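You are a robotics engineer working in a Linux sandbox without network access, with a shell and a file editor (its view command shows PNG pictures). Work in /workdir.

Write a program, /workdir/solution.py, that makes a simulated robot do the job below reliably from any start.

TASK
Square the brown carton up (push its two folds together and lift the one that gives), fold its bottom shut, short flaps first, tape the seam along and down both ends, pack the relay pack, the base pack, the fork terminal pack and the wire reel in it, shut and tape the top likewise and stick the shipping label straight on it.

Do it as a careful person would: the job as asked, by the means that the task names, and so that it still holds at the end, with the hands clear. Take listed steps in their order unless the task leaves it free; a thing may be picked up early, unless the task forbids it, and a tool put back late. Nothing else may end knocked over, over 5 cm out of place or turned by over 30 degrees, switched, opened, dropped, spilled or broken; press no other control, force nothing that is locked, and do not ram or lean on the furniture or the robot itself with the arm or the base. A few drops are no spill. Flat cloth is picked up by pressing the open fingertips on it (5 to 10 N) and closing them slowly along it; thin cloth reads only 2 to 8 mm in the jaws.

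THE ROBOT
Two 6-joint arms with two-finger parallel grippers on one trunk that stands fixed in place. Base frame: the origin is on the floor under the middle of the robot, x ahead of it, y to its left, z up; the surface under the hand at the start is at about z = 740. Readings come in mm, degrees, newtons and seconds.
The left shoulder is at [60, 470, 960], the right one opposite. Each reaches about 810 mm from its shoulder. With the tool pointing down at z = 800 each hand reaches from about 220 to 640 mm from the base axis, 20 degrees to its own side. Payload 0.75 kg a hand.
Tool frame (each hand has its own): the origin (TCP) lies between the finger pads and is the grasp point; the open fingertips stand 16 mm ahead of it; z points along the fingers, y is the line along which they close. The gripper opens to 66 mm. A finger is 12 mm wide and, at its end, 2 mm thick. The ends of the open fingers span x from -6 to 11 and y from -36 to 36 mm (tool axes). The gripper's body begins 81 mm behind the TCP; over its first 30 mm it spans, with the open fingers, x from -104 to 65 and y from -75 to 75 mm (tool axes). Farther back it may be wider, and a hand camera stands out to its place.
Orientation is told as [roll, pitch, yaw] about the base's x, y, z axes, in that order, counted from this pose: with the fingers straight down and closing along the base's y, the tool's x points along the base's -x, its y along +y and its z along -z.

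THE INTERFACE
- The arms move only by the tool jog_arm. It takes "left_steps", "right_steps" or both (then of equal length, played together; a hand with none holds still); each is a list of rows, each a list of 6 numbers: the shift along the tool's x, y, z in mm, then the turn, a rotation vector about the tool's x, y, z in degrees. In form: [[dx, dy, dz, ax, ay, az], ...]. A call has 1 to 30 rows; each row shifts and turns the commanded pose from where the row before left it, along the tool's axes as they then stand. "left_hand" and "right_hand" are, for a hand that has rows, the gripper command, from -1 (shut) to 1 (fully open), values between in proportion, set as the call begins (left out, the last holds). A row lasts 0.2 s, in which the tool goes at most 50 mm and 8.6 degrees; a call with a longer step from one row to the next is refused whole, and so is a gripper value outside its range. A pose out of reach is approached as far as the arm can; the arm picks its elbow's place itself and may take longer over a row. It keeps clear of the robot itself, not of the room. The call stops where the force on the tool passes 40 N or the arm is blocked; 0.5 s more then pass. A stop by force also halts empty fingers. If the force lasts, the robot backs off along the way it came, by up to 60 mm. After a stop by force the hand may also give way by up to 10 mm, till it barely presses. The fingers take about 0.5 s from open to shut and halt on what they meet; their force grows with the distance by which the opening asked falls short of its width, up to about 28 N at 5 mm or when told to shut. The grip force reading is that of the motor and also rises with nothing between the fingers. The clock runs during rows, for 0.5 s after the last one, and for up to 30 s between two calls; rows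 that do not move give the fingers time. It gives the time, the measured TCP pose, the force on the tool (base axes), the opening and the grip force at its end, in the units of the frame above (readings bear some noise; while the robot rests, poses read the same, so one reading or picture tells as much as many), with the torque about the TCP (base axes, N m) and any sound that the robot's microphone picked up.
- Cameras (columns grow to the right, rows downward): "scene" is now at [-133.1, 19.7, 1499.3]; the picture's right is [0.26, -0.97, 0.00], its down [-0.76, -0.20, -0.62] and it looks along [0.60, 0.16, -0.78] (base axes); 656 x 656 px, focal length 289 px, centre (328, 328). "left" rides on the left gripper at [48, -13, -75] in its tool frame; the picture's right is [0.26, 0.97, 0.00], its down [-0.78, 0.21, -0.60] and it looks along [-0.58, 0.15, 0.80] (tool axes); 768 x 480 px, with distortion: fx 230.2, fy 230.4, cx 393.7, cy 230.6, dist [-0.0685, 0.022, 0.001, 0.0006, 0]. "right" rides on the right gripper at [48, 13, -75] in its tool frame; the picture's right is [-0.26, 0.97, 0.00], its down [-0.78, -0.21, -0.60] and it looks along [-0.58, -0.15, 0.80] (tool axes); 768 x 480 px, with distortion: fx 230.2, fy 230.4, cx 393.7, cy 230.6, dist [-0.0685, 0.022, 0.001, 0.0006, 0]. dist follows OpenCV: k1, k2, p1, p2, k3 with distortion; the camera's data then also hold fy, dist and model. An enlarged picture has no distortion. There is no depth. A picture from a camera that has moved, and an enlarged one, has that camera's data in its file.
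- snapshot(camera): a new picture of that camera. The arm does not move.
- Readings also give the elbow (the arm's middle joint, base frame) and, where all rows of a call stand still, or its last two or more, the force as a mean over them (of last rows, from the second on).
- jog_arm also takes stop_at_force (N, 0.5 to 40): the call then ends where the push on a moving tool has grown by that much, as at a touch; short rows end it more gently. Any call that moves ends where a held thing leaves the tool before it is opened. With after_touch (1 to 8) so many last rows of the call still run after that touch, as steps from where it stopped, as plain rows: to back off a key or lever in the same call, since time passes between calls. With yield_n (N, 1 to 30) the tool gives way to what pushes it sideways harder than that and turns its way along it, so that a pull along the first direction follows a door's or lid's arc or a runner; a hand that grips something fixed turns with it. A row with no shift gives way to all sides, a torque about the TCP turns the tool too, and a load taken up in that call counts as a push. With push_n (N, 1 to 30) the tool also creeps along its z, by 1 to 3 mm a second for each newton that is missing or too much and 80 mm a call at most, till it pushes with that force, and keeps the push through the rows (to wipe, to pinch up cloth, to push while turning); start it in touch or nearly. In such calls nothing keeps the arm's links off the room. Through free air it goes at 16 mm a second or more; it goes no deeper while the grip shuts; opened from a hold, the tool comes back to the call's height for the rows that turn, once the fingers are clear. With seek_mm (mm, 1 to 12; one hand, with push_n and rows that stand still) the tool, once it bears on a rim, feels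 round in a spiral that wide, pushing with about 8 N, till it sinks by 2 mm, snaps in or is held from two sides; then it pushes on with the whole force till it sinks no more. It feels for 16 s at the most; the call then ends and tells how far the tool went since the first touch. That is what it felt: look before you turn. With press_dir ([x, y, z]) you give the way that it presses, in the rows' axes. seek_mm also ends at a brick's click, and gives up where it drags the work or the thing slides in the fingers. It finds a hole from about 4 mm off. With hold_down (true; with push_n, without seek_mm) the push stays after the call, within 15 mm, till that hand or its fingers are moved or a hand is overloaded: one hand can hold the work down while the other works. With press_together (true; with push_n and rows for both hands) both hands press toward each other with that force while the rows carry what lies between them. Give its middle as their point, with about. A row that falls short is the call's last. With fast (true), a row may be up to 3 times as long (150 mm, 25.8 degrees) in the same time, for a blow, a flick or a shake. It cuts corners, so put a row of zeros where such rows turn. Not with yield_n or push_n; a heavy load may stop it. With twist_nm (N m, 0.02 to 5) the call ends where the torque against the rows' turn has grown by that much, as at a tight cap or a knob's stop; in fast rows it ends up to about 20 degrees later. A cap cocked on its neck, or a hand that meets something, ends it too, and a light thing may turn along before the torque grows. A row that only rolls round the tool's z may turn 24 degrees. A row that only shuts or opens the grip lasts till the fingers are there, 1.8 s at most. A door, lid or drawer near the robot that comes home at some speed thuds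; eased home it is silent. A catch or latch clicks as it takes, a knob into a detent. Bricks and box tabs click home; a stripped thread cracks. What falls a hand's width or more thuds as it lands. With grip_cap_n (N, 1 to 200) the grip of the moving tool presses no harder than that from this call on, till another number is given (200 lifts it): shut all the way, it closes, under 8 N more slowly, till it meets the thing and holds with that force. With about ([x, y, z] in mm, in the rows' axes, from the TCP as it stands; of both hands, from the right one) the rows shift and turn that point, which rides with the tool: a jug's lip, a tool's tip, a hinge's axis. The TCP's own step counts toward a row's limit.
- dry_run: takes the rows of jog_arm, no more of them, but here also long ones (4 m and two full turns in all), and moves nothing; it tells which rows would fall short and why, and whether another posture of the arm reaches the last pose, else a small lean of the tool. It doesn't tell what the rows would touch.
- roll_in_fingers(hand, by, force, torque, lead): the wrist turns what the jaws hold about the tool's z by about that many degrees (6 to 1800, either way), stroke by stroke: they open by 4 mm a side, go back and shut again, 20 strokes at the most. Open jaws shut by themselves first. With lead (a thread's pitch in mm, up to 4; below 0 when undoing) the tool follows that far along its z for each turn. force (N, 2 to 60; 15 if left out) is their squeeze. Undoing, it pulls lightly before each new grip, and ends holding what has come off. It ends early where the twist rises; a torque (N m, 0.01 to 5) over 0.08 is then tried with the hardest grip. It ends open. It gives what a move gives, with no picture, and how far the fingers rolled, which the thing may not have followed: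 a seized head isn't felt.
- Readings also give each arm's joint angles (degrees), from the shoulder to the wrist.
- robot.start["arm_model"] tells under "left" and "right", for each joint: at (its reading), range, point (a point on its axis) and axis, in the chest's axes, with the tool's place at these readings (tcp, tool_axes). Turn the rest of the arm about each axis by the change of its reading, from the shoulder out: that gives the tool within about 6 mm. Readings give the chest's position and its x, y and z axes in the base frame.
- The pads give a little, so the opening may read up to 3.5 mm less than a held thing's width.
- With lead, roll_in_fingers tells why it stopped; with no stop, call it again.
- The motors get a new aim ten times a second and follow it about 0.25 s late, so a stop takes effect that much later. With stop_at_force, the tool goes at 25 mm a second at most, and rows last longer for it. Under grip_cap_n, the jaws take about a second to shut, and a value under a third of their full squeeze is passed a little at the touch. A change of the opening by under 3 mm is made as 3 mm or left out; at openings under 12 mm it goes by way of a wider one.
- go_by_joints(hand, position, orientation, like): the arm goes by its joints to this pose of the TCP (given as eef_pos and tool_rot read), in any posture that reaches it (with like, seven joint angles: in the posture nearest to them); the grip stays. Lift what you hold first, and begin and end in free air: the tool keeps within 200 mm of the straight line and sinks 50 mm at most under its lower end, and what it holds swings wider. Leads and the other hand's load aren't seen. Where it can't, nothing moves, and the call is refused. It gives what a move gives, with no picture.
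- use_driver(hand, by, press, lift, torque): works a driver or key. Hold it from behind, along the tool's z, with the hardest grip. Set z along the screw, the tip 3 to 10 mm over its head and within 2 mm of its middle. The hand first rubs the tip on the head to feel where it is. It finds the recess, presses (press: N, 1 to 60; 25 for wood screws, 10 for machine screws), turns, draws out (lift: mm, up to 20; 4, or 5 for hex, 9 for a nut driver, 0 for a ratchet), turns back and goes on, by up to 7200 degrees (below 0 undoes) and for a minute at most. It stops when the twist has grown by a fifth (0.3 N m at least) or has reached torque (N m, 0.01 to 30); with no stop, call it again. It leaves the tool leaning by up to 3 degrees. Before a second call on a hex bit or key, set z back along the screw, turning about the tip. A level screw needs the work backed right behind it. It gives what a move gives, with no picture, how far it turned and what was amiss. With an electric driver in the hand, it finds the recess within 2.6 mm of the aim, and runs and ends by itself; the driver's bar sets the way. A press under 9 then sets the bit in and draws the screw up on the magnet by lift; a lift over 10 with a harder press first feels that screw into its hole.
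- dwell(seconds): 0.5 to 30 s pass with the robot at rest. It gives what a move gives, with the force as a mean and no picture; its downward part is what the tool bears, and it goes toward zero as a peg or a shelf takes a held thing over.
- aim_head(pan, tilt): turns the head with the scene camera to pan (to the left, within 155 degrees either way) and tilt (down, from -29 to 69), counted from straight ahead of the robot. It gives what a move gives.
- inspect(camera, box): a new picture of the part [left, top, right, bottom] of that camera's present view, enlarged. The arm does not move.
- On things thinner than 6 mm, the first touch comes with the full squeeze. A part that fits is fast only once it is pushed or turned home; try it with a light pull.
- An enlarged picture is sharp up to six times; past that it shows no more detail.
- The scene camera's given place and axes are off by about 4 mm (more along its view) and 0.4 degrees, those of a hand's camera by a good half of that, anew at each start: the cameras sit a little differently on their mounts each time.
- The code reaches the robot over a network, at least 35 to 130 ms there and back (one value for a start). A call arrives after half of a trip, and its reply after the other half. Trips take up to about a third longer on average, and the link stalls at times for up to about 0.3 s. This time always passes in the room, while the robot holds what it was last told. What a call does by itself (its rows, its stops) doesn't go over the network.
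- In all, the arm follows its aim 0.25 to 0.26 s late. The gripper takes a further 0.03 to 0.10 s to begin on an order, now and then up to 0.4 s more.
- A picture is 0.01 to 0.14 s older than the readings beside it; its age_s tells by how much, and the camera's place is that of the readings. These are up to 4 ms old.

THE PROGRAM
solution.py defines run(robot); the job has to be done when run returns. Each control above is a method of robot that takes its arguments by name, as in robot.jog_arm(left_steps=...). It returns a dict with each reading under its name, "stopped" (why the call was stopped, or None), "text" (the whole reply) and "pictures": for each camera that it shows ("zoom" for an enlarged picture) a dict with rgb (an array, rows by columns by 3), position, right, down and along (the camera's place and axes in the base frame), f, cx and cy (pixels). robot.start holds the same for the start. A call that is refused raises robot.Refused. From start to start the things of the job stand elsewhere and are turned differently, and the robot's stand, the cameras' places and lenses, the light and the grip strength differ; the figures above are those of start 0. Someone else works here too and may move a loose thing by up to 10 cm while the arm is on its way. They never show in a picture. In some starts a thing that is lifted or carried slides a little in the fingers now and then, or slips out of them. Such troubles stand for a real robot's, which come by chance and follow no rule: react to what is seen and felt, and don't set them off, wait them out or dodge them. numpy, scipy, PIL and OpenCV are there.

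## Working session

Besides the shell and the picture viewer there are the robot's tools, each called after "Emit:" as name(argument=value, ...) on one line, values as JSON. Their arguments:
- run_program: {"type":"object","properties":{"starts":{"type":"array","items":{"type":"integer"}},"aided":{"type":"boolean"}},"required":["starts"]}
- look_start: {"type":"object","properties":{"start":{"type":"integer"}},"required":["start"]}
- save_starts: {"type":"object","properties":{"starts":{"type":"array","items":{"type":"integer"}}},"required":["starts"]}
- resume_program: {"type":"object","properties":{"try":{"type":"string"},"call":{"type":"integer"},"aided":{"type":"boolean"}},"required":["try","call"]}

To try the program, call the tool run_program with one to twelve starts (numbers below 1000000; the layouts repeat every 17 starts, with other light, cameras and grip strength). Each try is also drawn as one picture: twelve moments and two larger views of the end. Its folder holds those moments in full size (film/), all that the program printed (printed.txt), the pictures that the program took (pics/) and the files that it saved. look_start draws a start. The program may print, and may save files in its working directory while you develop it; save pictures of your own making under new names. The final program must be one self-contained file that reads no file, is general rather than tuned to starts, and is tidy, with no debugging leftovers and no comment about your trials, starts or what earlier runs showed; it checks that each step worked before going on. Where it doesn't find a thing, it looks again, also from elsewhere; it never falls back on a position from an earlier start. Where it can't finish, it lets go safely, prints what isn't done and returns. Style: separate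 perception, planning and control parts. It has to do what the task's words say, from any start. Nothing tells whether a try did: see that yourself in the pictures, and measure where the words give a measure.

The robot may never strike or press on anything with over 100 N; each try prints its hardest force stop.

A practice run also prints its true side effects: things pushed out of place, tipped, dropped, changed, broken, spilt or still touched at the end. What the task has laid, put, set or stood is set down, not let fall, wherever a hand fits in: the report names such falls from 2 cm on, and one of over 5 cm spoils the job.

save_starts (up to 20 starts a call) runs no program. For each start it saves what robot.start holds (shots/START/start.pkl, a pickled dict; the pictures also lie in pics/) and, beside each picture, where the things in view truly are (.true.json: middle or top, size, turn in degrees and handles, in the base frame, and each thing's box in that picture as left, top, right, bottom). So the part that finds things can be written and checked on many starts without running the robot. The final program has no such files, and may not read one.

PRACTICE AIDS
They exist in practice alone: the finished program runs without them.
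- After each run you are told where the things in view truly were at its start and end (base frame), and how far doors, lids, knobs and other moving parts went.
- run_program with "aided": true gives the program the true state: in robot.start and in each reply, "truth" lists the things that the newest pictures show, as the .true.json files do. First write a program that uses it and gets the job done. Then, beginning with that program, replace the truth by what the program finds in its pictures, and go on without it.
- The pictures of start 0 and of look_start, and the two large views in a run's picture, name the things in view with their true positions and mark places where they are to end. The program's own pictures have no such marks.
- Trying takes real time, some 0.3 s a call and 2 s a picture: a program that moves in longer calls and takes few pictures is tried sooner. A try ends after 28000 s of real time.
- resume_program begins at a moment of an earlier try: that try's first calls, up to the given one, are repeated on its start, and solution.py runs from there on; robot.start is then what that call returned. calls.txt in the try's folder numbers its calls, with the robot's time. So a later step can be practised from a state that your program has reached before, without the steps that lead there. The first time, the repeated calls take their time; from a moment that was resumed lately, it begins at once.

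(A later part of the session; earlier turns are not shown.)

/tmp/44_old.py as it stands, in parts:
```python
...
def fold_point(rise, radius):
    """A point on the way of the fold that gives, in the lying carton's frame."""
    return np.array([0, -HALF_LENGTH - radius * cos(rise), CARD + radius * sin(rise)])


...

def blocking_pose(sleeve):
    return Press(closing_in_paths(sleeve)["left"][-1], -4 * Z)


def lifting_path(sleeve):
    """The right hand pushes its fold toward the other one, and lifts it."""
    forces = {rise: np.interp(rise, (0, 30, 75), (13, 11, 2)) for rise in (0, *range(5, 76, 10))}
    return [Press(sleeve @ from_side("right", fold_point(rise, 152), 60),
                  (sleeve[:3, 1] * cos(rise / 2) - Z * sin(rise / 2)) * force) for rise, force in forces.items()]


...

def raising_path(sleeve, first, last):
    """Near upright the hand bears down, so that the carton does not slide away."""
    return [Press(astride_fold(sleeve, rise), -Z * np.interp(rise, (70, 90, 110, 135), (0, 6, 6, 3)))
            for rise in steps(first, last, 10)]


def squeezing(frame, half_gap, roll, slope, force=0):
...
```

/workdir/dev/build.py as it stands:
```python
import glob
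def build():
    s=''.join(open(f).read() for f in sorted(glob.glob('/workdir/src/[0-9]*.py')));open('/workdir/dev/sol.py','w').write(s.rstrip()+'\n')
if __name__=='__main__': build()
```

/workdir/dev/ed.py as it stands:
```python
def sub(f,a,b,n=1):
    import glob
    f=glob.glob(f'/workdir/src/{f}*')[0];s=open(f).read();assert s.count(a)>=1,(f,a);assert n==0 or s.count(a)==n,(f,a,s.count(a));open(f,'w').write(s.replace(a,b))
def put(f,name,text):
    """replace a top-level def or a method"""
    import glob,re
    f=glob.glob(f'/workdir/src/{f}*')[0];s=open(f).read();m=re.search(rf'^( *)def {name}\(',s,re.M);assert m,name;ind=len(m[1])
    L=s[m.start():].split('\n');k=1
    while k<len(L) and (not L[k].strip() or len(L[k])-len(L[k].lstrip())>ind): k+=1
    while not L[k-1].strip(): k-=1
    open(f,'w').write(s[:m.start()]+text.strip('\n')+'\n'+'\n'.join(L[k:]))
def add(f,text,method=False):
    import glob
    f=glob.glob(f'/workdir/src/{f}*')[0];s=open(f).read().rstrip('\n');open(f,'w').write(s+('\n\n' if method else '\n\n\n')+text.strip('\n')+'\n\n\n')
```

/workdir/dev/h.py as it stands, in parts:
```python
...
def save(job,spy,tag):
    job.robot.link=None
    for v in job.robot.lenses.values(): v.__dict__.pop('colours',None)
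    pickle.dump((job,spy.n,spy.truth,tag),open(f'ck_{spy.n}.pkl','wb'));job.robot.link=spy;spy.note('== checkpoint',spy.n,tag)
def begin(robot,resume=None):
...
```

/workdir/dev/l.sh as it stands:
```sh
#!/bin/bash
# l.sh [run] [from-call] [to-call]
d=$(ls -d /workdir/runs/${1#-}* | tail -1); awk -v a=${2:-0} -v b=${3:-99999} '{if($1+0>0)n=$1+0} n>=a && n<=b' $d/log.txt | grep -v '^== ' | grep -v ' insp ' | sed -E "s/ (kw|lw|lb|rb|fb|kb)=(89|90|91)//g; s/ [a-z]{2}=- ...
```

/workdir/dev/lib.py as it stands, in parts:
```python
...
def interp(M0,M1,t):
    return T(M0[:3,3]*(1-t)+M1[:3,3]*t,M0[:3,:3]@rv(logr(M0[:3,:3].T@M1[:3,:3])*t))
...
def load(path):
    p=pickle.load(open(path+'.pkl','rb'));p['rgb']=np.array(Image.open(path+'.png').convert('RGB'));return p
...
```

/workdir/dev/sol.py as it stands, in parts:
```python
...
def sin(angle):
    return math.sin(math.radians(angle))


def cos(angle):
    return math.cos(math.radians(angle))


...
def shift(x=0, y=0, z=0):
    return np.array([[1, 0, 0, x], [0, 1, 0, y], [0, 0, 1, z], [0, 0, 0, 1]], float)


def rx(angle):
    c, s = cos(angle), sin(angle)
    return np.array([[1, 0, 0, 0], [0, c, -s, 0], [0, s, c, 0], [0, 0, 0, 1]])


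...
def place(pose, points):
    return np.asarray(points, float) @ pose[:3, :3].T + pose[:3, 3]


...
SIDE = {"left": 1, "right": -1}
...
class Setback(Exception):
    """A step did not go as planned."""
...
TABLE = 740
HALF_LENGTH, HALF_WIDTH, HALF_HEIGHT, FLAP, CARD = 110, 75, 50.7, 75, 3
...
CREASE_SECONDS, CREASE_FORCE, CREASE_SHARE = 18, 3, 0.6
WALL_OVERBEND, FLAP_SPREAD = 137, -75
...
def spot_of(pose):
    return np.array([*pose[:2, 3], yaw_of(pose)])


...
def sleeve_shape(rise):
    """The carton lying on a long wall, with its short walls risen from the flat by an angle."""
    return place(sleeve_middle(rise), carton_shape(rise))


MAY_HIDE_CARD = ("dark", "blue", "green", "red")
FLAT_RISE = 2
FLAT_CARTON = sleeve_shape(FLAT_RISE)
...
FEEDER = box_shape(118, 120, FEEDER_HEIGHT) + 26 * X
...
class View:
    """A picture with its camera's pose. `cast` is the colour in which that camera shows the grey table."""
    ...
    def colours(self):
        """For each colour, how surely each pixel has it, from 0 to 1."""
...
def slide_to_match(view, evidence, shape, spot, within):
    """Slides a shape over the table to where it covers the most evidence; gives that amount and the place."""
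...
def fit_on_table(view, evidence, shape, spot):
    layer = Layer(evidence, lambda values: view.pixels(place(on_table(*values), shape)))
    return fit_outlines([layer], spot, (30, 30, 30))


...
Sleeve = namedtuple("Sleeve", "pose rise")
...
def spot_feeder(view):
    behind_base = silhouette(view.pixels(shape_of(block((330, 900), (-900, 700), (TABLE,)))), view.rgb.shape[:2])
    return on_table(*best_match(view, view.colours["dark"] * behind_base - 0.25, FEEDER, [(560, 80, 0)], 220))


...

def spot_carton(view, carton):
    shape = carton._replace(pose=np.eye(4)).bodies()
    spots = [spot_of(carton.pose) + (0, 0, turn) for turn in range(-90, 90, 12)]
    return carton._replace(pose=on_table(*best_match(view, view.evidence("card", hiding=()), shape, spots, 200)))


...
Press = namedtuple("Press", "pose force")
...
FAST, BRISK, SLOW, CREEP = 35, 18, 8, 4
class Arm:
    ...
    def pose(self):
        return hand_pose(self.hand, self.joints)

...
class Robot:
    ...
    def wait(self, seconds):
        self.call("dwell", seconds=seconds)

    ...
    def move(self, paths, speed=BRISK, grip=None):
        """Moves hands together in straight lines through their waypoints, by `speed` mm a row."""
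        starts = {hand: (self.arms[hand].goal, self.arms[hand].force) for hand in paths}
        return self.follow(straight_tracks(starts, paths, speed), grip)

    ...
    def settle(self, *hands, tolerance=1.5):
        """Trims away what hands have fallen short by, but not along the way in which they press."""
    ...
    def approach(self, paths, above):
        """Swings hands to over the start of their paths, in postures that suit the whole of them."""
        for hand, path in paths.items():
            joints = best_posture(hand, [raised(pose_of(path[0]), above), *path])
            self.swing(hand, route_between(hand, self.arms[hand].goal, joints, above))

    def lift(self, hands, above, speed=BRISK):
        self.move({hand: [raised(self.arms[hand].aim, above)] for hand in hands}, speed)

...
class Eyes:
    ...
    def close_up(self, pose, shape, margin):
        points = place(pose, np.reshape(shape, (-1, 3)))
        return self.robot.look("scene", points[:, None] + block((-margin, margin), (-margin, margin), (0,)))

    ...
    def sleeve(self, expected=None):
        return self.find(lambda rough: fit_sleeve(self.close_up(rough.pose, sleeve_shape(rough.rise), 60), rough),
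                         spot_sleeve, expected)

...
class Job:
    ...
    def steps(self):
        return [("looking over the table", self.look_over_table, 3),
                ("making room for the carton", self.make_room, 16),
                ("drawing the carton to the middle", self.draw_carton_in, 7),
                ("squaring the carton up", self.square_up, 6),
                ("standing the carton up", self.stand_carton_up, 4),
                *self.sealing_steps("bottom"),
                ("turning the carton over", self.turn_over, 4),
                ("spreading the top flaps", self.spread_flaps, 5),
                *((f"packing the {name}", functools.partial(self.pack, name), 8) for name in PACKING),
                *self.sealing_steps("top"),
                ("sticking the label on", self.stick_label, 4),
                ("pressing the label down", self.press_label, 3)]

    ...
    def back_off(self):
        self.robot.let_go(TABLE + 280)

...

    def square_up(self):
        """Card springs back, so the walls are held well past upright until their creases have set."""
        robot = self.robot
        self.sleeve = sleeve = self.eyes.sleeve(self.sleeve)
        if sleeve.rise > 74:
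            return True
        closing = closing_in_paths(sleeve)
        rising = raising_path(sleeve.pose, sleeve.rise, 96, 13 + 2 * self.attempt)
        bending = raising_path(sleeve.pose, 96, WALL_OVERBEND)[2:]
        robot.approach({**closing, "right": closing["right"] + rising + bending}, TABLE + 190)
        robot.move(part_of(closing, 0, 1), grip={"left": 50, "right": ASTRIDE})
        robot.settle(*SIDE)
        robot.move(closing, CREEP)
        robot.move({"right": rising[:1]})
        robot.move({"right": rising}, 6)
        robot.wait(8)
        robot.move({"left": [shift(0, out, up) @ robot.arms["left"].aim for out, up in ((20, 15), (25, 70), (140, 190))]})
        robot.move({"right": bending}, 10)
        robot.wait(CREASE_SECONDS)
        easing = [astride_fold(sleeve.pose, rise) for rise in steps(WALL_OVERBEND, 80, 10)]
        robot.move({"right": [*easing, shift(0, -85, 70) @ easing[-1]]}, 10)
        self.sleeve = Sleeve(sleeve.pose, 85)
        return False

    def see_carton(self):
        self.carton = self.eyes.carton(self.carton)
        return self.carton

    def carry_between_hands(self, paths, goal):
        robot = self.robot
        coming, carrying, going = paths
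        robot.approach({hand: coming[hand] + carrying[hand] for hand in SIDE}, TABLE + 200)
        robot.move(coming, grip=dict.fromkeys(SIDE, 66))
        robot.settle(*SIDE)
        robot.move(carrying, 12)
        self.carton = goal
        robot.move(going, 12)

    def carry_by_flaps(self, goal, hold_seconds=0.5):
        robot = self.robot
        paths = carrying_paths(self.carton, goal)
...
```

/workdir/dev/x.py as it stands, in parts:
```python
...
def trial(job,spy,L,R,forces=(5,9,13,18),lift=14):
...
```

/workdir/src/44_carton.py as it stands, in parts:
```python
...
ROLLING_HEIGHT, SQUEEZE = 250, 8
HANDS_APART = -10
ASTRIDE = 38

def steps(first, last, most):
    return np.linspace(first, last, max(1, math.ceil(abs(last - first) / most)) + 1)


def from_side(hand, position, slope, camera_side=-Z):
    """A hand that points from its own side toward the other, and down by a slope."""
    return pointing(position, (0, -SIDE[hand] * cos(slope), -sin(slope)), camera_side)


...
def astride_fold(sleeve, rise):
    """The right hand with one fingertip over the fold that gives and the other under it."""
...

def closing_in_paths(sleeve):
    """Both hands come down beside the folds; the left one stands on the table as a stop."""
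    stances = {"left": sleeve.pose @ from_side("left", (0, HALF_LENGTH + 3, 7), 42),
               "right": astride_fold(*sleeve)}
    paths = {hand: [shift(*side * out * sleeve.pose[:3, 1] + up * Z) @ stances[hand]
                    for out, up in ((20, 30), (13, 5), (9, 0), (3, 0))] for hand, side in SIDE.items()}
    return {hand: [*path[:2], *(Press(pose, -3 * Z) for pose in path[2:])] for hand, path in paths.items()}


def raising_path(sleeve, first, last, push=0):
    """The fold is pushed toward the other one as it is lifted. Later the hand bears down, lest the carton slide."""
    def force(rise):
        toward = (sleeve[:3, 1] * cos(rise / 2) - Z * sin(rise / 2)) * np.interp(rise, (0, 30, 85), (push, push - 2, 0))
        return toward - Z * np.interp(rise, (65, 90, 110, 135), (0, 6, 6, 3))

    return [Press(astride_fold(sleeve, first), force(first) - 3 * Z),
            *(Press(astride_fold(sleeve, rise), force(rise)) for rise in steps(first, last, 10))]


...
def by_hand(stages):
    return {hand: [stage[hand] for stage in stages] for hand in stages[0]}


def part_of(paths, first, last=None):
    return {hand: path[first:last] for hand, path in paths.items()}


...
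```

Emit:
resume_program(try="088_start8", call=167, aided=true)

```text
start 8: the program ran to its end; ended at 475 s after 105 calls; force stops 0; side effects: none; picture: runs/090_start8/film.png
truly, at the start (base frame, mm): brown carton middle [481.0, -288.0, 742.0], turned -61.0 degrees; relay pack middle [367.0, -64.0, 759.0], turned -46.0 degrees; brown carton inside top [442.0, -309.0, 818.0], turned -61.0 degrees; base pack middle [334.0, 59.0, 757.0], turned 152.0 degrees; fork terminal pack middle [491.0, -82.0, 755.0], turned -110.0 degrees; wire reel middle [426.0, 81.0, 758.0], turned -173.0 degrees; shipping label middle [606.0, -61.0, 815.0], turned -92.0 degrees; brown carton left bottom flap middle [390.0, -298.0, 748.0], turned to 0.0 degrees (shut 90.0, open 0.0); brown carton front bottom flap middle [403.0, -331.0, 742.0], turned to 0.0 degrees (shut 90.0, open 0.0); brown carton left wall middle [464.0, -257.0, 748.0], turned to 2.0 degrees (shut 90.0, open 0.0); brown carton back bottom flap middle [475.0, -462.0, 751.0], turned to 0.0 degrees (shut 90.0, open 0.0); brown carton left top flap middle [539.0, -216.0, 748.0], turned to 0.0 degrees (shut 90.0, open 0.0); brown carton back wall middle [553.0, -419.0, 751.0], turned to 178.0 degrees (shut 90.0, open 0.0); brown carton front top flap middle [559.0, -245.0, 742.0], turned to 0.0 degrees (shut 90.0, open 0.0); brown carton back top flap middle [631.0, -377.0, 751.0], turned to -0.0 degrees (shut 90.0, open 0.0); label feeder middle [632.0, -62.0, 777.0], turned -92.0 degrees
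truly, at the end (base frame, mm): brown carton middle [382.0, -102.0, 742.0], turned -82.0 degrees; relay pack middle [499.0, 237.0, 759.0], turned -90.0 degrees; brown carton inside top [338.0, -108.0, 818.0], turned -82.0 degrees; base pack middle [398.0, 231.0, 757.0], turned 90.0 degrees; fork terminal pack middle [594.0, 234.0, 755.0], turned 90.0 degrees; wire reel middle [314.0, 232.0, 758.0], turned -173.0 degrees; shipping label middle [606.0, -61.0, 815.0], turned -92.0 degrees; brown carton left wall middle [377.0, -67.0, 748.0], turned to 2.0 degrees (shut 90.0, open 0.0); brown carton back wall middle [404.0, -250.0, 751.0], turned to 178.0 degrees (shut 90.0, open 0.0); brown carton left bottom flap middle [293.0, -80.0, 748.0], turned to 0.1 degrees (shut 90.0, open 0.0); brown carton left top flap middle [461.0, -55.0, 748.0], turned to 0.2 degrees (shut 90.0, open 0.0); brown carton right bottom flap middle [325.0, -297.0, 744.0], turned to 0.1 degrees (shut 90.0, open 0.0); brown carton back bottom flap middle [316.0, -263.0, 751.0], turned to 0.0 degrees (shut 90.0, open 0.0); brown carton back top flap middle [492.0, -237.0, 751.0], turned to 0.1 degrees (shut 90.0, open 0.0); brown carton front bottom flap middle [294.0, -115.0, 742.0], turned to 0.3 degrees (shut 90.0, open 0.0); brown carton front top flap middle [470.0, -89.0, 742.0], turned to 0.1 degrees (shut 90.0, open 0.0)
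truly, parts that move: brown carton left bottom flap turns from 90 (shut) to 0 (open) degrees: 0 at the start, 0 to 0.3 on the way, 0.1 at the end; brown carton front bottom flap turns from 90 (shut) to 0 (open) degrees: 0 at the start, 0 to 0.4 on the way, 0.3 at the end; brown carton left wall turns from 90 (shut) to 0 (open) degrees: 2 at the start, 2 to 7.7 on the way, 2 at the end; brown carton back bottom flap turns from 90 (shut) to 0 (open) degrees: 0 at the start, -0.1 to 0.2 on the way, 0 at the end; brown carton left top flap turns from 90 (shut) to 0 (open) degrees: 0 at the start, 0 to 0.3 on the way, 0.2 at the end; brown carton back wall turns from 90 (shut) to 0 (open) degrees: 178 at the start, 172.3 to 178 on the way, 178 at the end; brown carton front top flap turns from 90 (shut) to 0 (open) degrees: 0 at the start, 0 to 0.1 on the way, 0.1 at the end; brown carton back top flap turns from 90 (shut) to 0 (open) degrees: -0 at the start, -0 to 0.1 on the way, 0.1 at the end
(42, 'n') (72, 'n') z 0.6 -1.2:  5N:2.0/t2 9N:2.0/t3 13N:2.0/t3 18N:2.0/t3 rest (2.0, 0) [371. -54.   7.]
(42, 'n') (86, 'n') z 0.6 -2.1:  5N:2.0/t2 9N:2.0/t2 13N:2.0/t2 18N:2.0/t2 rest (2.0, 0) [373. -48.   7.]
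(72, 'n') (57, 'pad') z -0.6 -1.9:  5N:2.0/t2 9N:2.0/t3 13N:2.0/t7 18N:2.0/t8 rest (2.0, 12) [368. -45.   9.]
(72, 'n') (72, 'n') the lying carton is not seen as expected
(72, 'n') (86, 'n') z -0.8 -1.6:  5N:2.0/t2 9N:2.0/t2 13N:2.1/t2 18N:7.7/t0 rest (2.0, 0) [ 383. -105.    8.]
(72, 'n') (82, 'pad') z -0.1 -1.5:  5N:2.0/t0 9N:2.0/t0 13N:2.0/t0 18N:2.0/t0 rest (2.0, 0) [ 384. -102.    8.]
(82, 'pad') (82, 'pad') z 2.6 0.4:  5N:2.0/t1 9N:2.0/t1 13N:2.0/t1 18N:2.0/t1 rest (2.0, 0) [385. -99.   8.]
```

```bash
cd /workdir; cat > solution.py <<'EOF'
import sys; sys.path.insert(0,'/workdir/dev'); from x import *
def run(robot):
    job,spy,_=begin(robot,('088_start8',167))
    for L,R in (((72,'m'),(86,'m')),((72,'m'),(96,'m')),((72,'m'),(62,'m',4)),((72,'m'),(72,'m',6.5)),((72,'m'),(86,'n')),((64,'m'),(86,'n')),((80,'m'),(86,'n')),((72,'m'),(78,'n')),((72,'m'),(70,'n')),((57,'back'),(86,'n')),((64,'n'),(86,'n'))):
        try: trial(job,spy,L,R,(6,9,12,15,18,22,27))
        except Setback as e: print(L,R,e);job.back_off()
EOF
```

```text
(no output)
```

Emit:
resume_program(try="088_start8", call=167, aided=true)

```text
start 8: the program ran to its end; ended at 599 s after 172 calls; force stops 0; side effects: none; picture: runs/091_start8/film.png
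truly, at the start (base frame, mm): brown carton middle [481.0, -288.0, 742.0], turned -61.0 degrees; relay pack middle [367.0, -64.0, 759.0], turned -46.0 degrees; brown carton inside top [442.0, -309.0, 818.0], turned -61.0 degrees; base pack middle [334.0, 59.0, 757.0], turned 152.0 degrees; fork terminal pack middle [491.0, -82.0, 755.0], turned -110.0 degrees; wire reel middle [426.0, 81.0, 758.0], turned -173.0 degrees; shipping label middle [606.0, -61.0, 815.0], turned -92.0 degrees; brown carton left bottom flap middle [390.0, -298.0, 748.0], turned to 0.0 degrees (shut 90.0, open 0.0); brown carton front bottom flap middle [403.0, -331.0, 742.0], turned to 0.0 degrees (shut 90.0, open 0.0); brown carton left wall middle [464.0, -257.0, 748.0], turned to 2.0 degrees (shut 90.0, open 0.0); brown carton back bottom flap middle [475.0, -462.0, 751.0], turned to 0.0 degrees (shut 90.0, open 0.0); brown carton left top flap middle [539.0, -216.0, 748.0], turned to 0.0 degrees (shut 90.0, open 0.0); brown carton back wall middle [553.0, -419.0, 751.0], turned to 178.0 degrees (shut 90.0, open 0.0); brown carton front top flap middle [559.0, -245.0, 742.0], turned to 0.0 degrees (shut 90.0, open 0.0); brown carton back top flap middle [631.0, -377.0, 751.0], turned to -0.0 degrees (shut 90.0, open 0.0); label feeder middle [632.0, -62.0, 777.0], turned -92.0 degrees
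truly, at the end (base frame, mm): brown carton middle [387.0, -29.0, 742.0], turned -83.0 degrees; relay pack middle [499.0, 237.0, 759.0], turned -90.0 degrees; brown carton inside top [343.0, -35.0, 818.0], turned -83.0 degrees; base pack middle [398.0, 231.0, 757.0], turned 90.0 degrees; fork terminal pack middle [594.0, 234.0, 755.0], turned 90.0 degrees; wire reel middle [314.0, 232.0, 758.0], turned -173.0 degrees; shipping label middle [606.0, -61.0, 815.0], turned -92.0 degrees; brown carton left wall middle [383.0, 6.0, 748.0], turned to 2.0 degrees (shut 90.0, open 0.0); brown carton right wall middle [410.0, -213.0, 744.0], turned to 2.0 degrees (shut 90.0, open 0.0); brown carton right bottom flap middle [325.0, -223.0, 744.0], turned to 0.0 degrees (shut 90.0, open 0.0); brown carton left bottom flap middle [299.0, -5.0, 748.0], turned to 0.1 degrees (shut 90.0, open 0.0); brown carton left top flap middle [467.0, 16.0, 748.0], turned to 0.0 degrees (shut 90.0, open 0.0); brown carton right top flap middle [494.0, -202.0, 744.0], turned to 0.1 degrees (shut 90.0, open 0.0); brown carton back wall middle [405.0, -178.0, 751.0], turned to 178.0 degrees (shut 90.0, open 0.0); brown carton back bottom flap middle [317.0, -189.0, 751.0], turned to 0.2 degrees (shut 90.0, open 0.0); brown carton back top flap middle [494.0, -167.0, 751.0], turned to 0.3 degrees (shut 90.0, open 0.0)
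truly, parts that move: brown carton left bottom flap turns from 90 (shut) to 0 (open) degrees: 0 at the start, 0 to 0.2 on the way, 0.1 at the end; brown carton front bottom flap turns from 90 (shut) to 0 (open) degrees: 0 at the start, 0 to 0.4 on the way, 0.4 at the end; brown carton left wall turns from 90 (shut) to 0 (open) degrees: 2 at the start, 2 to 8.5 on the way, 2 at the end; brown carton back bottom flap turns from 90 (shut) to 0 (open) degrees: 0 at the start, 0 to 0.2 on the way, 0.2 at the end; brown carton left top flap turns from 90 (shut) to 0 (open) degrees: 0 at the start, 0 to 0 on the way, 0 at the end; brown carton back wall turns from 90 (shut) to 0 (open) degrees: 178 at the start, 171.5 to 178 on the way, 178 at the end; brown carton front top flap turns from 90 (shut) to 0 (open) degrees: 0 at the start, 0 to 0.4 on the way, 0.3 at the end; brown carton back top flap turns from 90 (shut) to 0 (open) degrees: -0 at the start, -0 to 0.3 on the way, 0.3 at the end
(72, 'm') (86, 'm') z -2.6 -2.8:  6N:2.0/t2 9N:2.0/t2 12N:2.0/t2 15N:8.0/t0 rest (2.0, 0) [371. -54.   7.]
(72, 'm') (96, 'm') z -2.6 -1.9:  6N:2.0/t2 9N:2.0/t2 12N:2.1/t2 15N:7.7/t0 rest (2.0, 0) [372. -53.   8.]
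(72, 'm') (62, 'm', 4) z -2.3 -1.9:  6N:2.0/t1 9N:2.0/t0 12N:2.0/t0 15N:2.0/t0 18N:2.0/t0 22N:2.0/t0 27N:2.0/t0 rest (2.0, 0) [375. -50.   8.]
(72, 'm') (72, 'm', 6.5) z -1.3 -1.4:  6N:2.0/t0 9N:2.0/t0 12N:2.0/t0 15N:2.0/t0 18N:2.0/t0 22N:2.0/t0 27N:2.0/t0 rest (2.0, 0) [374. -62.   9.]
(72, 'm') (86, 'n') z -1.6 -1.8:  6N:2.0/t2 9N:2.0/t2 12N:8.0/t0 rest (2.0, 0) [373. -70.   9.]
(64, 'm') (86, 'n') z -1.6 -2.3:  6N:2.0/t2 9N:2.0/t2 12N:2.0/t2 15N:2.0/t2 18N:2.0/t2 22N:2.0/t0 27N:2.0/t0 rest (2.0, 0) [376. -70.   9.]
(80, 'm') (86, 'n') z -1.9 -2.1:  6N:2.0/t3 9N:2.0/t3 12N:2.0/t3 15N:8.5/t0 rest (2.0, 0) [376. -32.   7.]
(72, 'm') (78, 'n') z -2.1 -1.8:  6N:2.0/t2 9N:2.0/t2 12N:2.0/t2 15N:2.0/t2 18N:7.4/t0 rest (2.0, 0) [379. -32.   7.]
(72, 'm') (70, 'n') a hand did not get along its way
(57, 'back') (86, 'n') z -0.8 -2.1:  6N:2.0/t2 9N:2.0/t2 12N:2.0/t2 15N:7.8/t0 rest (2.0, 0) [386. -30.   7.]
(64, 'n') (86, 'n') z 0.4 -1.9:  6N:2.0/t2 9N:2.0/t2 12N:2.0/t2 15N:8.3/t0 rest (2.0, 0) [387. -27.   7.]
```

```bash
cd /workdir
cp /tmp/44_old.py src/44_carton.py; cat > /tmp/e.py <<'EOF'
import sys;sys.path.insert(0,'/workdir/dev')
from ed import *
for n in ('closing_in_paths','blocking_pose'):
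    put('44',n,'#X');sub('44','#X\n\n\n','')
sub('44','HANDS_APART = -10','HANDS_APART = -10\nAJAR = 14')
put('44','lifting_path','''
def pushing_folds(sleeve, rise, push, out=0, up=0):
    """Both hands with the narrow sides of their fingers against the folds.

    A flat carton only gives where the push passes from its upper layer to its lower one,
    so the left fingers lean back a little from their fold while the right ones overhang theirs.
    """
    across, slope = sleeve[:3, 1], np.interp(rise, (25, 55), (77, 42))
    poses = {"left": from_side("left", (0, HALF_LENGTH + 7 + out, 9 * cos(slope) + up), slope),
             "right": from_side("right", fold_point(rise, 151) + (0, -7 - out, up - 8), 90, -Y)}
    forces = {"left": -0.8 * push * across - 3 * Z * (not up),
              "right": push * (across * cos(rise / 3) - Z * sin(rise / 3)) - 2 * Z * (not up and rise < 5)}
    return {hand: Press(sleeve @ poses[hand], forces[hand]) for hand in SIDE}


def closing_in_paths(sleeve):
    return by_hand([pushing_folds(*sleeve, push, out, up)
                    for push, out, up in ((0, 18, 36), (0, 12, 5), (0, 9, 0), (0, 2, 0), (6, 0, 0))])


def lifting_paths(sleeve, first):
    return by_hand([pushing_folds(sleeve, rise, np.interp(rise, (AJAR, 30, 78), (14, 11, 3)))
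                    for rise in steps(first, 78, 10)])
''')
put('44','raising_path','''
def raising_path(sleeve, first, last):
    """Near upright the hand bears down, so that the carton does not slide away."""
    return [Press(astride_fold(sleeve, rise), sleeve[:3, 1] * np.interp(rise, (40, 90), (4, 0))
                  - Z * np.interp(rise, (70, 90, 110, 135), (0, 6, 6, 3))) for rise in steps(first, last, 10)]
''')
sub('35','def spot_carton(','''def has_given(view, sleeve):
    """Whether the lifted fold has opened the carton, rather than tilted it as a whole."""
    tilt = (sleeve.rise - FLAT_RISE) * HALF_WIDTH / (HALF_WIDTH + HALF_LENGTH)
    shapes = sleeve_shape(sleeve.rise), place(shift(y=HALF_LENGTH) @ rx(-tilt) @ shift(y=-HALF_LENGTH), FLAT_CARTON)
    evidence = view.evidence("card", hiding=MAY_HIDE_CARD)
    opened, tilted = (fit_on_table(view, evidence, shape, spot_of(sleeve.pose)) for shape in shapes)
    return opened.agreement > tilted.agreement


def spot_carton(''')
put('60','square_up','''
    def square_up(self):
        self.sleeve = sleeve = self.eyes.sleeve(self.sleeve)
        if sleeve.rise > 74:
            return True
        self.lift_fold(sleeve)
        self.sleeve = sleeve = self.eyes.sleeve(Sleeve(sleeve.pose, 35))
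        if sleeve.rise < 20:
            raise Setback("the fold did not stay up")
        self.bend_past_square(sleeve)
        return False

    def lift_fold(self, sleeve):
        robot = self.robot
        closing, ajar = closing_in_paths(sleeve), Sleeve(sleeve.pose, max(AJAR, sleeve.rise))
        lifting = lifting_paths(*ajar)
        robot.approach({hand: closing[hand] + lifting[hand] for hand in SIDE}, TABLE + 190)
        robot.move(part_of(closing, 0, 1), grip=dict.fromkeys(SIDE, 50))
        robot.settle(*SIDE)
        robot.move(closing, CREEP)
        for push in (17, 23, 29):
            robot.move(by_hand([pushing_folds(*ajar, push)]), CREEP)
            if has_given(self.eyes.close_up(ajar.pose, sleeve_shape(ajar.rise), 50), ajar):
                break
        else:
            robot.move({hand: path[:1:-1] for hand, path in closing.items()}, CREEP)
            raise Setback("neither fold gives")
        robot.move(lifting, 6)
        robot.wait(12)
        robot.move(by_hand([{"left": pushing_folds(sleeve.pose, 90, 0)["left"],
                             "right": shift(*sleeve.pose[:3, 1] * -130) @ robot.arms["right"].aim}]), 10)

    def bend_past_square(self, sleeve):
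        """Card springs back, so the walls are held well past upright until their creases have set."""
        robot = self.robot
        rising = [astride_fold(*sleeve) @ shift(z=-45), astride_fold(*sleeve), *raising_path(*sleeve, 96)]
        bending = raising_path(sleeve.pose, 96, WALL_OVERBEND)
        robot.lift(["right"], TABLE + 170)
        robot.approach({"right": rising + bending}, TABLE + 170)
        robot.move({"right": rising[:1]}, grip={"right": 26})
        robot.move({"right": rising}, SLOW)
        robot.move({"left": [shift(0, out, up) @ robot.arms["left"].aim for out, up in ((20, 15), (25, 70), (140, 190))]})
        robot.move({"right": bending}, 10)
        robot.wait(CREASE_SECONDS)
        robot.move({"right": [*(astride_fold(sleeve.pose, rise, 149) for rise in steps(WALL_OVERBEND, 80, 10)),
                              astride_fold(sleeve.pose, 60, 240)]}, 10)
        self.sleeve = Sleeve(sleeve.pose, 85)
''')
EOF
python3 /tmp/e.py; python3 dev/build.py; cat > solution.py <<'EOF'
import sys; sys.path.insert(0,'/workdir/dev'); import h
def run(robot): h.go(robot, setbacks=0, until=3, resume=('088_start8',167), attempts=2)
EOF
grep -n "fit label\|SETBACK" runs/088_start0/log.txt | head -5; dev/l.sh 088_start2 117 152 | cut -c1-120 | grep -v "^ *fit [a-z ]*\[.*\] \(1.00\|0.9\)"
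```

```text
48:   fit label [569.5  64.1 -29. ] 0.05 0.06
53:   fit label [567.6  57.  -25.2] 0.04 0.05
56:SETBACK the label is not seen as expected
104:   fit label [572.  152.2 -10.6] 0.94 0.96
198:SETBACK the fold did not come up
   fit green pack [467.9 280.4   0.5] 0.63 0.89
   fit blue pack [351.1 -69.4  93.5] 0.82 0.99
120 t200 jog_ take_item:1820  l[348 -64  88] o66 C[ 450 -225  742] y-90 t0
121 t202 jog_ take_item:1821  l[352 -61  87] o66 C[ 450 -225  742] y-90 t0
122 t203 jog_ take_item:1821  l[353 -62  89] o66 C[ 450 -225  742] y-90 t0
123 t204 jog_ take_item:1821  l[351 -59  86] o66 C[ 450 -225  742] y-90 t0
124 t205 jog_ take_item:1821  l[353 -63  89] o66 C[ 450 -225  742] y-90 t0
   fit blue pack [351.4 -69.6  93.4] 0.57 0.99
126 t209 jog_ take_item:1824  l[351 -75  20] o66 C[ 450 -225  742] y-90 t0
127 t212 jog_ take_item:1825  l[351 -76  21] o50 C[ 450 -225  742] y-90 t0
128 t219 jog_ make_room:1840  l[571 282  75] o50 C[ 450 -225  742] y-90 t0
129 t220 jog_ make_room:1840  l[571 282  75] o50 C[ 450 -225  742] y-90 t0
130 t223 jog_ make_room:1841  l[572 281  18] o50 C[ 450 -225  742] y-90 t0
131 t224 jog_ make_room:1842  l[572 281  18] o66 C[ 450 -225  742] y-90 t0
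132 t227 jog_ make_room:1843  l[561 280 133] o66 C[ 450 -225  742] y-90 t0
   fit blue pack [560.8 284.3   0.4] 0.54 0.69
   fit blue pack [560.8 284.3   0.4] 0.55 0.69
136 t230 aim_ find_item:1812 
137 t230 snap find_item:1812  taken
   fit blue pack [560.1 283.3   0.5] 0.55 0.71
140 t232 aim_ find_item:1812 
141 t232 snap find_item:1812  taken
   fit blue pack [560.8 284.3   0.4] 0.55 0.69
   fit blue pack [560.8 284.3   0.4] 0.55 0.70
147 t240 aim_ find_item:1812 
148 t240 snap find_item:1812  taken
   fit blue pack [560.  283.3   0.5] 0.55 0.69
151 t242 aim_ find_item:1812 
152 t242 snap find_item:1812  taken
SETBACK the blue pack is not seen as expected
```

Emit:
resume_program(try="088_start8", call=167, aided=true)

```text
start 8: the program ran to its end; ended at 394 s after 27 calls; force stops 0; side effects: none; picture: runs/092_start8/film.png
truly, at the start (base frame, mm): brown carton middle [481.0, -288.0, 742.0], turned -61.0 degrees; relay pack middle [367.0, -64.0, 759.0], turned -46.0 degrees; brown carton inside top [442.0, -309.0, 818.0], turned -61.0 degrees; base pack middle [334.0, 59.0, 757.0], turned 152.0 degrees; fork terminal pack middle [491.0, -82.0, 755.0], turned -110.0 degrees; wire reel middle [426.0, 81.0, 758.0], turned -173.0 degrees; shipping label middle [606.0, -61.0, 815.0], turned -92.0 degrees; brown carton left bottom flap middle [390.0, -298.0, 748.0], turned to 0.0 degrees (shut 90.0, open 0.0); brown carton front bottom flap middle [403.0, -331.0, 742.0], turned to 0.0 degrees (shut 90.0, open 0.0); brown carton left wall middle [464.0, -257.0, 748.0], turned to 2.0 degrees (shut 90.0, open 0.0); brown carton back bottom flap middle [475.0, -462.0, 751.0], turned to 0.0 degrees (shut 90.0, open 0.0); brown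 carton left top flap middle [539.0, -216.0, 748.0], turned to 0.0 degrees (shut 90.0, open 0.0); brown carton back wall middle [553.0, -419.0, 751.0], turned to 178.0 degrees (shut 90.0, open 0.0); brown carton front top flap middle [559.0, -245.0, 742.0], turned to 0.0 degrees (shut 90.0, open 0.0); brown carton back top flap middle [631.0, -377.0, 751.0], turned to -0.0 degrees (shut 90.0, open 0.0); label feeder middle [632.0, -62.0, 777.0], turned -92.0 degrees
truly, at the end (base frame, mm): brown carton middle [372.0, -31.0, 742.0], turned -82.0 degrees; relay pack middle [499.0, 237.0, 759.0], turned -90.0 degrees; base pack middle [398.0, 231.0, 757.0], turned 90.0 degrees; fork terminal pack middle [594.0, 234.0, 755.0], turned 90.0 degrees; wire reel middle [314.0, 232.0, 758.0], turned -173.0 degrees; shipping label middle [606.0, -61.0, 815.0], turned -92.0 degrees; brown carton left wall middle [356.0, 76.0, 819.0], turned to 86.8 degrees (shut 90.0, open 0.0); brown carton left top flap middle [440.0, 88.0, 819.0], turned to 0.0 degrees (shut 90.0, open 0.0); brown carton left bottom flap middle [272.0, 63.0, 819.0], turned to 0.0 degrees (shut 90.0, open 0.0); brown carton right wall middle [389.0, -146.0, 818.0], turned to 86.8 degrees (shut 90.0, open 0.0); brown carton right bottom flap middle [304.0, -158.0, 818.0], turned to -0.0 degrees (shut 90.0, open 0.0); brown carton right top flap middle [473.0, -133.0, 818.0], turned to -0.0 degrees (shut 90.0, open 0.0); brown carton back wall middle [373.0, -39.0, 895.0], turned to 93.2 degrees (shut 90.0, open 0.0); brown carton back top flap middle [461.0, -26.0, 895.0], turned to 0.0 degrees (shut 90.0, open 0.0); brown carton back bottom flap middle [285.0, -52.0, 895.0], turned to 0.0 degrees (shut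 90.0, open 0.0); brown carton front top flap middle [460.0, -18.0, 742.0], turned to 0.1 degrees (shut 90.0, open 0.0)
truly, parts that move: brown carton left bottom flap turns from 90 (shut) to 0 (open) degrees: 0 at the start, 0 to 0 on the way, 0 at the end; brown carton front bottom flap turns from 90 (shut) to 0 (open) degrees: 0 at the start, 0 to 0.2 on the way, 0.2 at the end; brown carton left wall turns from 90 (shut) to 0 (open) degrees: 2 at the start, 2 to 131.4 on the way, 86.8 at the end; brown carton back bottom flap turns from 90 (shut) to 0 (open) degrees: 0 at the start, 0 to 0 on the way, 0 at the end; brown carton left top flap turns from 90 (shut) to 0 (open) degrees: 0 at the start, 0 to 0 on the way, 0 at the end; brown carton back wall turns from 90 (shut) to 0 (open) degrees: 178 at the start, 48.6 to 178 on the way, 93.2 at the end; brown carton front top flap turns from 90 (shut) to 0 (open) degrees: 0 at the start, 0 to 0.1 on the way, 0.1 at the end; brown carton back top flap turns from 90 (shut) to 0 (open) degrees: -0 at the start, -0 to -0 on the way, 0 at the end
DONE
3:167,193, end 194 89s
```

```bash
cd /workdir; dev/l.sh - | cut -c1-130
```

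```text
   fit lying carton [371.3 -54.4   7.4   2. ] 0.77 0.94
171 t305 jog_ lift_fold:1896  l[355  80  39] o50 r[ 408 -338   37] o50 C[369 -58 742] y-83 t0
172 t307 jog_ lift_fold:1897  l[353  80  38] o50 C[369 -58 742] y-83 t0
173 t311 jog_ lift_fold:1898  l[359  63   0] o50 r[ 401 -313   -2] o50 C[369 -53 742] y-82 t0
174 t314 jog_ lift_fold:1900  l[360  62   0] o50 r[ 403 -308   31] o50 C[372 -54 742] y-83 t0 kw=15 lw=15
176 t321 jog_ lift_fold:1906  l[355  61   6] o50 r[ 388 -220  133] o50 C[369 -54 745] y-83 t2 kw=70 lw=70
177 t323 jog_ lift_fold:1906  l[355  61   5] o50 r[ 387 -197  143] o50 C[370 -54 746] y-82 t1 kw=78 lw=78
178 t336 dwel lift_fold:1907  C[370 -54 746] y-82 t1 kw=79 lw=79
179 t340 jog_ lift_fold:1908  l[355  61   5] o50 r[ 407 -330  142] o50 C[369 -54 742] y-83 t0 kw=32 lw=32
   fit lying carton [372.  -50.    7.5  32.7] 0.76 0.95
181 t342 jog_ bend_past_square:1916  r[ 407 -330  169] o50 C[369 -54 742] y-83 t0 kw=32 lw=32
185 t349 jog_ bend_past_square:1918  r[ 407 -317  105] o26 C[369 -54 742] y-83 t0 kw=32 lw=32
186 t356 jog_ bend_past_square:1919  r[ 384 -150  144] o28 C[371 -54 742] y-82 t0
187 t357 jog_ bend_past_square:1919  r[ 384 -148  145] o28 C[371 -54 742] y-82 t0
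188 t362 jog_ bend_past_square:1920  l[357 203 196] o50 C[371 -54 742] y-82 t0
189 t366 jog_ bend_past_square:1921  r[371 -65 115] o26 C[371 -54 742] y-82 t0 kw=128 lw=128 stopped in row 14 (right hand): the h
190 t367 jog_ bend_past_square:1921  r[375 -55 110] o26 C[375 -51 742] y-81 t0 kw=131 lw=131
191 t386 dwel bend_past_square:1922  C[375 -50 742] y-81 t0 kw=131 lw=131
192 t392 jog_ bend_past_square:1923  r[ 401 -269  212] o26 C[372 -31 742] y-82 t0 kw=87 lw=87
193 t394 jog_ bend_past_square:1923  r[ 403 -278  217] o26 C[372 -31 742] y-82 t0 kw=87 lw=87
   fit lying carton [374.6 -26.3   8.4  86.8] 0.77 0.94
```

```bash
cd /workdir; sed -n 44,56p runs/088_start0/log.txt | cut -c1-100; python3 - <<'EOF'
from PIL import Image
import glob
fs=sorted(glob.glob('/workdir/runs/088_start0/v/007*.png'));print(fs)
ims=[Image.open(f).convert('RGB') for f in [fs[0],fs[1],'/workdir/runs/088_start2/v/0133.png']]
ims=[i.resize((int(i.width*420/i.height),420)) for i in ims]
W=Image.new('RGB',(sum(i.width for i in ims),420));x=0
for i in ims: W.paste(i,(x,0));x+=i.width
W.save('/workdir/v/a.png')
EOF
```

```text
70 t109 insp look_over_table:1790  
   fit tape gun [ 471.8 -500.4    9.1] 0.88 0.93
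71 t109 insp look_over_table:1790  
72 t109 insp look_over_table:1790  
   fit label [569.5  64.1 -29. ] 0.05 0.06
73 t114 aim_ look_over_table:1790  
74 t114 snap look_over_table:1790   taken
75 t114 insp look_over_table:1790  
76 t114 insp look_over_table:1790  
   fit label [567.6  57.  -25.2] 0.04 0.05
77 t116 aim_ look_over_table:1790  
78 t116 snap look_over_table:1790   taken
SETBACK the label is not seen as expected
['/workdir/runs/088_start0/v/0070.png', '/workdir/runs/088_start0/v/0071.png', '/workdir/runs/088_start0/v/0072.png', '/workdir/runs/088_start0/v/0075.png', '/workdir/runs/088_start0/v/0076.png']
```

View /workdir/v/a.png

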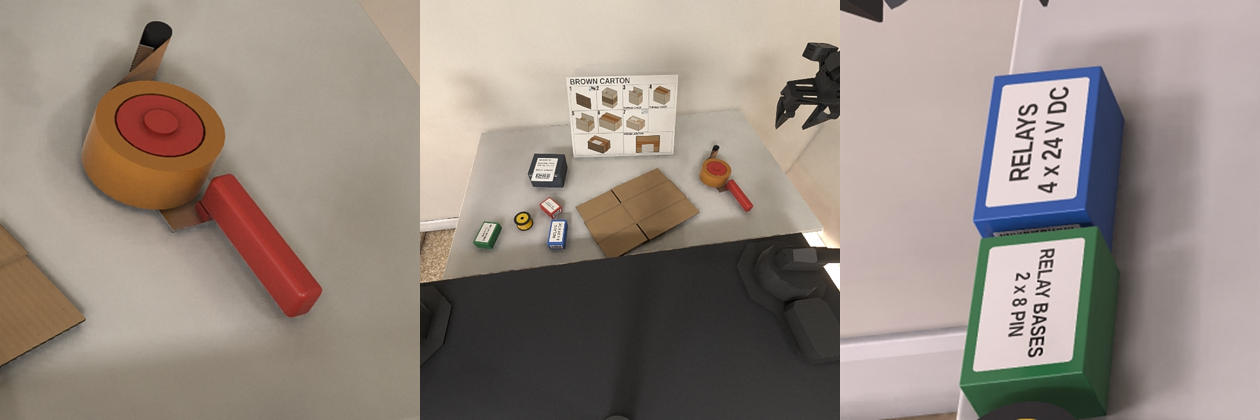

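```bash
cd /workdir/dev; cat d.py | cut -c1-220; cat > /tmp/t.py <<'EOF'
import sys;sys.path.insert(0,'/workdir/dev')
from d import *
def lv(f):
    p,cam,cast,truth,j=pickle.load(open(f+'.pkl','rb'));return View(dict(p,rgb=np.array(Image.open(f+'.png'))),cam,cast)
v=lv('/workdir/runs/088_start0/v/0071');r=spot_feeder(v);print(spot_of(r))
w=lv('/workdir/runs/088_start0/v/0072')
for yaw in (-30,-10,10): print(slide_to_match(w,w.colours['dark']-.25,FEEDER,(*r[:2,3],yaw),50))
a=np.hstack([w.rgb,np.repeat(np.uint8(w.colours['dark']*255)[...,None],3,2),np.repeat(np.uint8(w.colours['white']*255)[...,None],3,2)])
Image.fromarray(a).resize((1200,400)).save('/workdir/v/a.png')
EOF
python3 /tmp/t.py
```

```text
import sys,pickle,glob;sys.path.insert(0,'/workdir/dev')
import build;build.build()
from sol import *
import sol
from PIL import Image,ImageDraw
np.set_printoptions(precision=2,suppress=True,linewidth=170)
def loadD(pat='06[02]*'): return {f.split('/')[-2]:pickle.load(open(f,'rb')) for f in sorted(glob.glob(f'/workdir/runs/{pat}/D.pkl'))}
def mont(ims,cols,w,out='/workdir/v/a.png'):
    ims=[Image.fromarray(np.clip(i,0,255).astype(np.uint8)).convert('RGB') for i in ims];ims=[i.resize((w,int(i.height*w/i.width)),Image.LANCZOS) for i in ims]
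    rows=[ims[i:i+cols] for i in range(0,len(ims),cols)];H=[max(i.height for i in r) for r in rows]
    W=Image.new('RGB',(cols*w,sum(H)))
    for k,i in enumerate(ims): W.paste(i,((k%cols)*w,sum(H[:k//cols])))
    W.save(out)
import os,json
if os.path.exists('/workdir/v/a.png'): os.remove('/workdir/v/a.png')
def shot_truth(s):
    T={}
    for f in glob.glob(f'/workdir/shots/{s}/pics/*.true.json'):
        tr=json.load(open(f));T.update({t['name']:t for t in (tr if isinstance(tr,list) else tr['things'])})
    return T
def true_flat(T):
    t=T['brown carton inside'];return on_table(*t['top'][:2],t['yaw']+90)@shift(44.5)
def overlay(view,polys,col=(0,255,0),im=None):
    im=np.ascontiguousarray(view.rgb).copy() if im is None else im
    o=trace(polys,im.shape[:2],4)
    for p in outline_points(o,polys): cv2.circle(im,(int(p[0]*16),int(p[1]*16)),10,col,-1,cv2.LINE_AA,4)
    return im
def ev_im(e): return np.repeat(((e+1)*127)[...,None],3,2)
def fixcast(D,name=None):
    c=D['wide'].table_colour()
    for k,v in D.items():
        if isinstance(v,View): v.cast=c
    for h in SIDE:
        c=np.median([v.table_colour() for q,v in D[h]],0)
        for q,v in D[h]: v.cast=c
def loadv(run,n):
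    f=glob.glob(f'/workdir/runs/{run}*/v/{n:04d}.pkl')[0];p,cam,cast,T,J=pickle.load(open(f,'rb'));p['rgb']=np.array(Image.open(f[:-3]+'png'));return View(p,cam,cast),T,J
[568.94 138.04   0.  ]
(-468.7736511230469, array([556.81,  59.28, -30.  ]))
(-665.9208374023438, array([584.15, 147.75, -10.  ]))
(-581.0875244140625, array([574.02, 126.76,  10.  ]))
```

View /workdir/v/a.png

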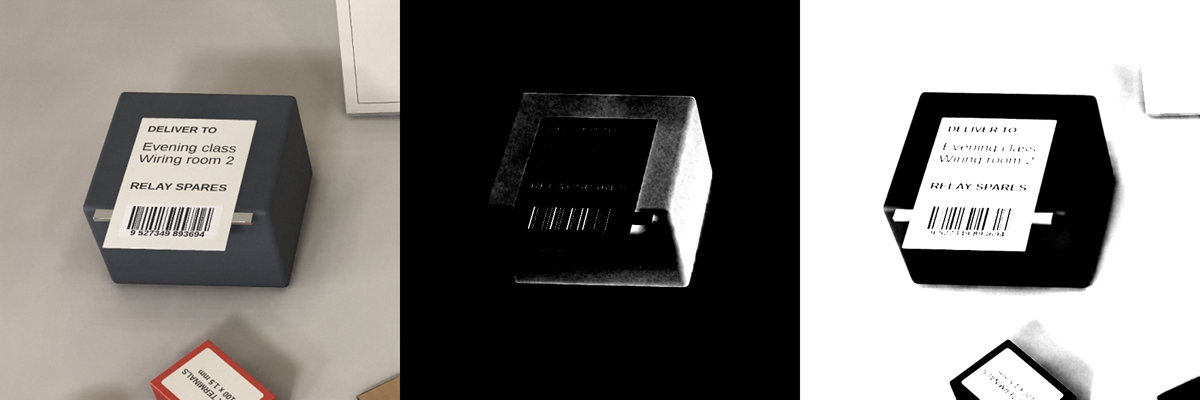

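Emit:
save_starts(starts=[100,101,102,103,104,105,106,107,108,109,110,111,112,113,114,115,116,117,118,119])

```text
shots/100: start.pkl, pics/000_scene.true.json, pics/000_right.true.json, pics/000_left.true.json
shots/101: start.pkl, pics/000_scene.true.json, pics/000_right.true.json, pics/000_left.true.json
shots/102: start.pkl, pics/000_scene.true.json, pics/000_right.true.json, pics/000_left.true.json
shots/103: start.pkl, pics/000_scene.true.json, pics/000_right.true.json, pics/000_left.true.json
shots/104: start.pkl, pics/000_scene.true.json, pics/000_right.true.json, pics/000_left.true.json
shots/105: start.pkl, pics/000_scene.true.json, pics/000_right.true.json, pics/000_left.true.json
shots/106: start.pkl, pics/000_scene.true.json, pics/000_right.true.json, pics/000_left.true.json
shots/107: start.pkl, pics/000_scene.true.json, pics/000_right.true.json, pics/000_left.true.json
shots/108: start.pkl, pics/000_scene.true.json, pics/000_right.true.json, pics/000_left.true.json
shots/109: start.pkl, pics/000_scene.true.json, pics/000_right.true.json, pics/000_left.true.json
shots/110: start.pkl, pics/000_scene.true.json, pics/000_right.true.json, pics/000_left.true.json
shots/111: start.pkl, pics/000_scene.true.json, pics/000_right.true.json, pics/000_left.true.json
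shots/112: start.pkl, pics/000_scene.true.json, pics/000_right.true.json, pics/000_left.true.json
shots/113: start.pkl, pics/000_scene.true.json, pics/000_right.true.json, pics/000_left.true.json
shots/114: start.pkl, pics/000_scene.true.json, pics/000_right.true.json, pics/000_left.true.json
shots/115: start.pkl, pics/000_scene.true.json, pics/000_right.true.json, pics/000_left.true.json
shots/116: start.pkl, pics/000_scene.true.json, pics/000_right.true.json, pics/000_left.true.json
shots/117: start.pkl, pics/000_scene.true.json, pics/000_right.true.json, pics/000_left.true.json
shots/118: start.pkl, pics/000_scene.true.json, pics/000_right.true.json, pics/000_left.true.json
shots/119: start.pkl, pics/000_scene.true.json, pics/000_right.true.json, pics/000_left.true.json
```

Emit:
save_starts(starts=[120,121,122,123,124,125,126,127,128,129,130,131,132,133,134,135,136,137,138,139])

```text
shots/120: start.pkl, pics/000_scene.true.json, pics/000_right.true.json, pics/000_left.true.json
shots/121: start.pkl, pics/000_scene.true.json, pics/000_right.true.json, pics/000_left.true.json
shots/122: start.pkl, pics/000_scene.true.json, pics/000_right.true.json, pics/000_left.true.json
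shots/123: start.pkl, pics/000_scene.true.json, pics/000_right.true.json, pics/000_left.true.json
shots/124: start.pkl, pics/000_scene.true.json, pics/000_right.true.json, pics/000_left.true.json
shots/125: start.pkl, pics/000_scene.true.json, pics/000_right.true.json, pics/000_left.true.json
shots/126: start.pkl, pics/000_scene.true.json, pics/000_right.true.json, pics/000_left.true.json
shots/127: start.pkl, pics/000_scene.true.json, pics/000_right.true.json, pics/000_left.true.json
shots/128: start.pkl, pics/000_scene.true.json, pics/000_right.true.json, pics/000_left.true.json
shots/129: start.pkl, pics/000_scene.true.json, pics/000_right.true.json, pics/000_left.true.json
shots/130: start.pkl, pics/000_scene.true.json, pics/000_right.true.json, pics/000_left.true.json
shots/131: start.pkl, pics/000_scene.true.json, pics/000_right.true.json, pics/000_left.true.json
shots/132: start.pkl, pics/000_scene.true.json, pics/000_right.true.json, pics/000_left.true.json
shots/133: start.pkl, pics/000_scene.true.json, pics/000_right.true.json, pics/000_left.true.json
shots/134: start.pkl, pics/000_scene.true.json, pics/000_right.true.json, pics/000_left.true.json
shots/135: start.pkl, pics/000_scene.true.json, pics/000_right.true.json, pics/000_left.true.json
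shots/136: start.pkl, pics/000_scene.true.json, pics/000_right.true.json, pics/000_left.true.json
shots/137: start.pkl, pics/000_scene.true.json, pics/000_right.true.json, pics/000_left.true.json
shots/138: start.pkl, pics/000_scene.true.json, pics/000_right.true.json, pics/000_left.true.json
shots/139: start.pkl, pics/000_scene.true.json, pics/000_right.true.json, pics/000_left.true.json
```

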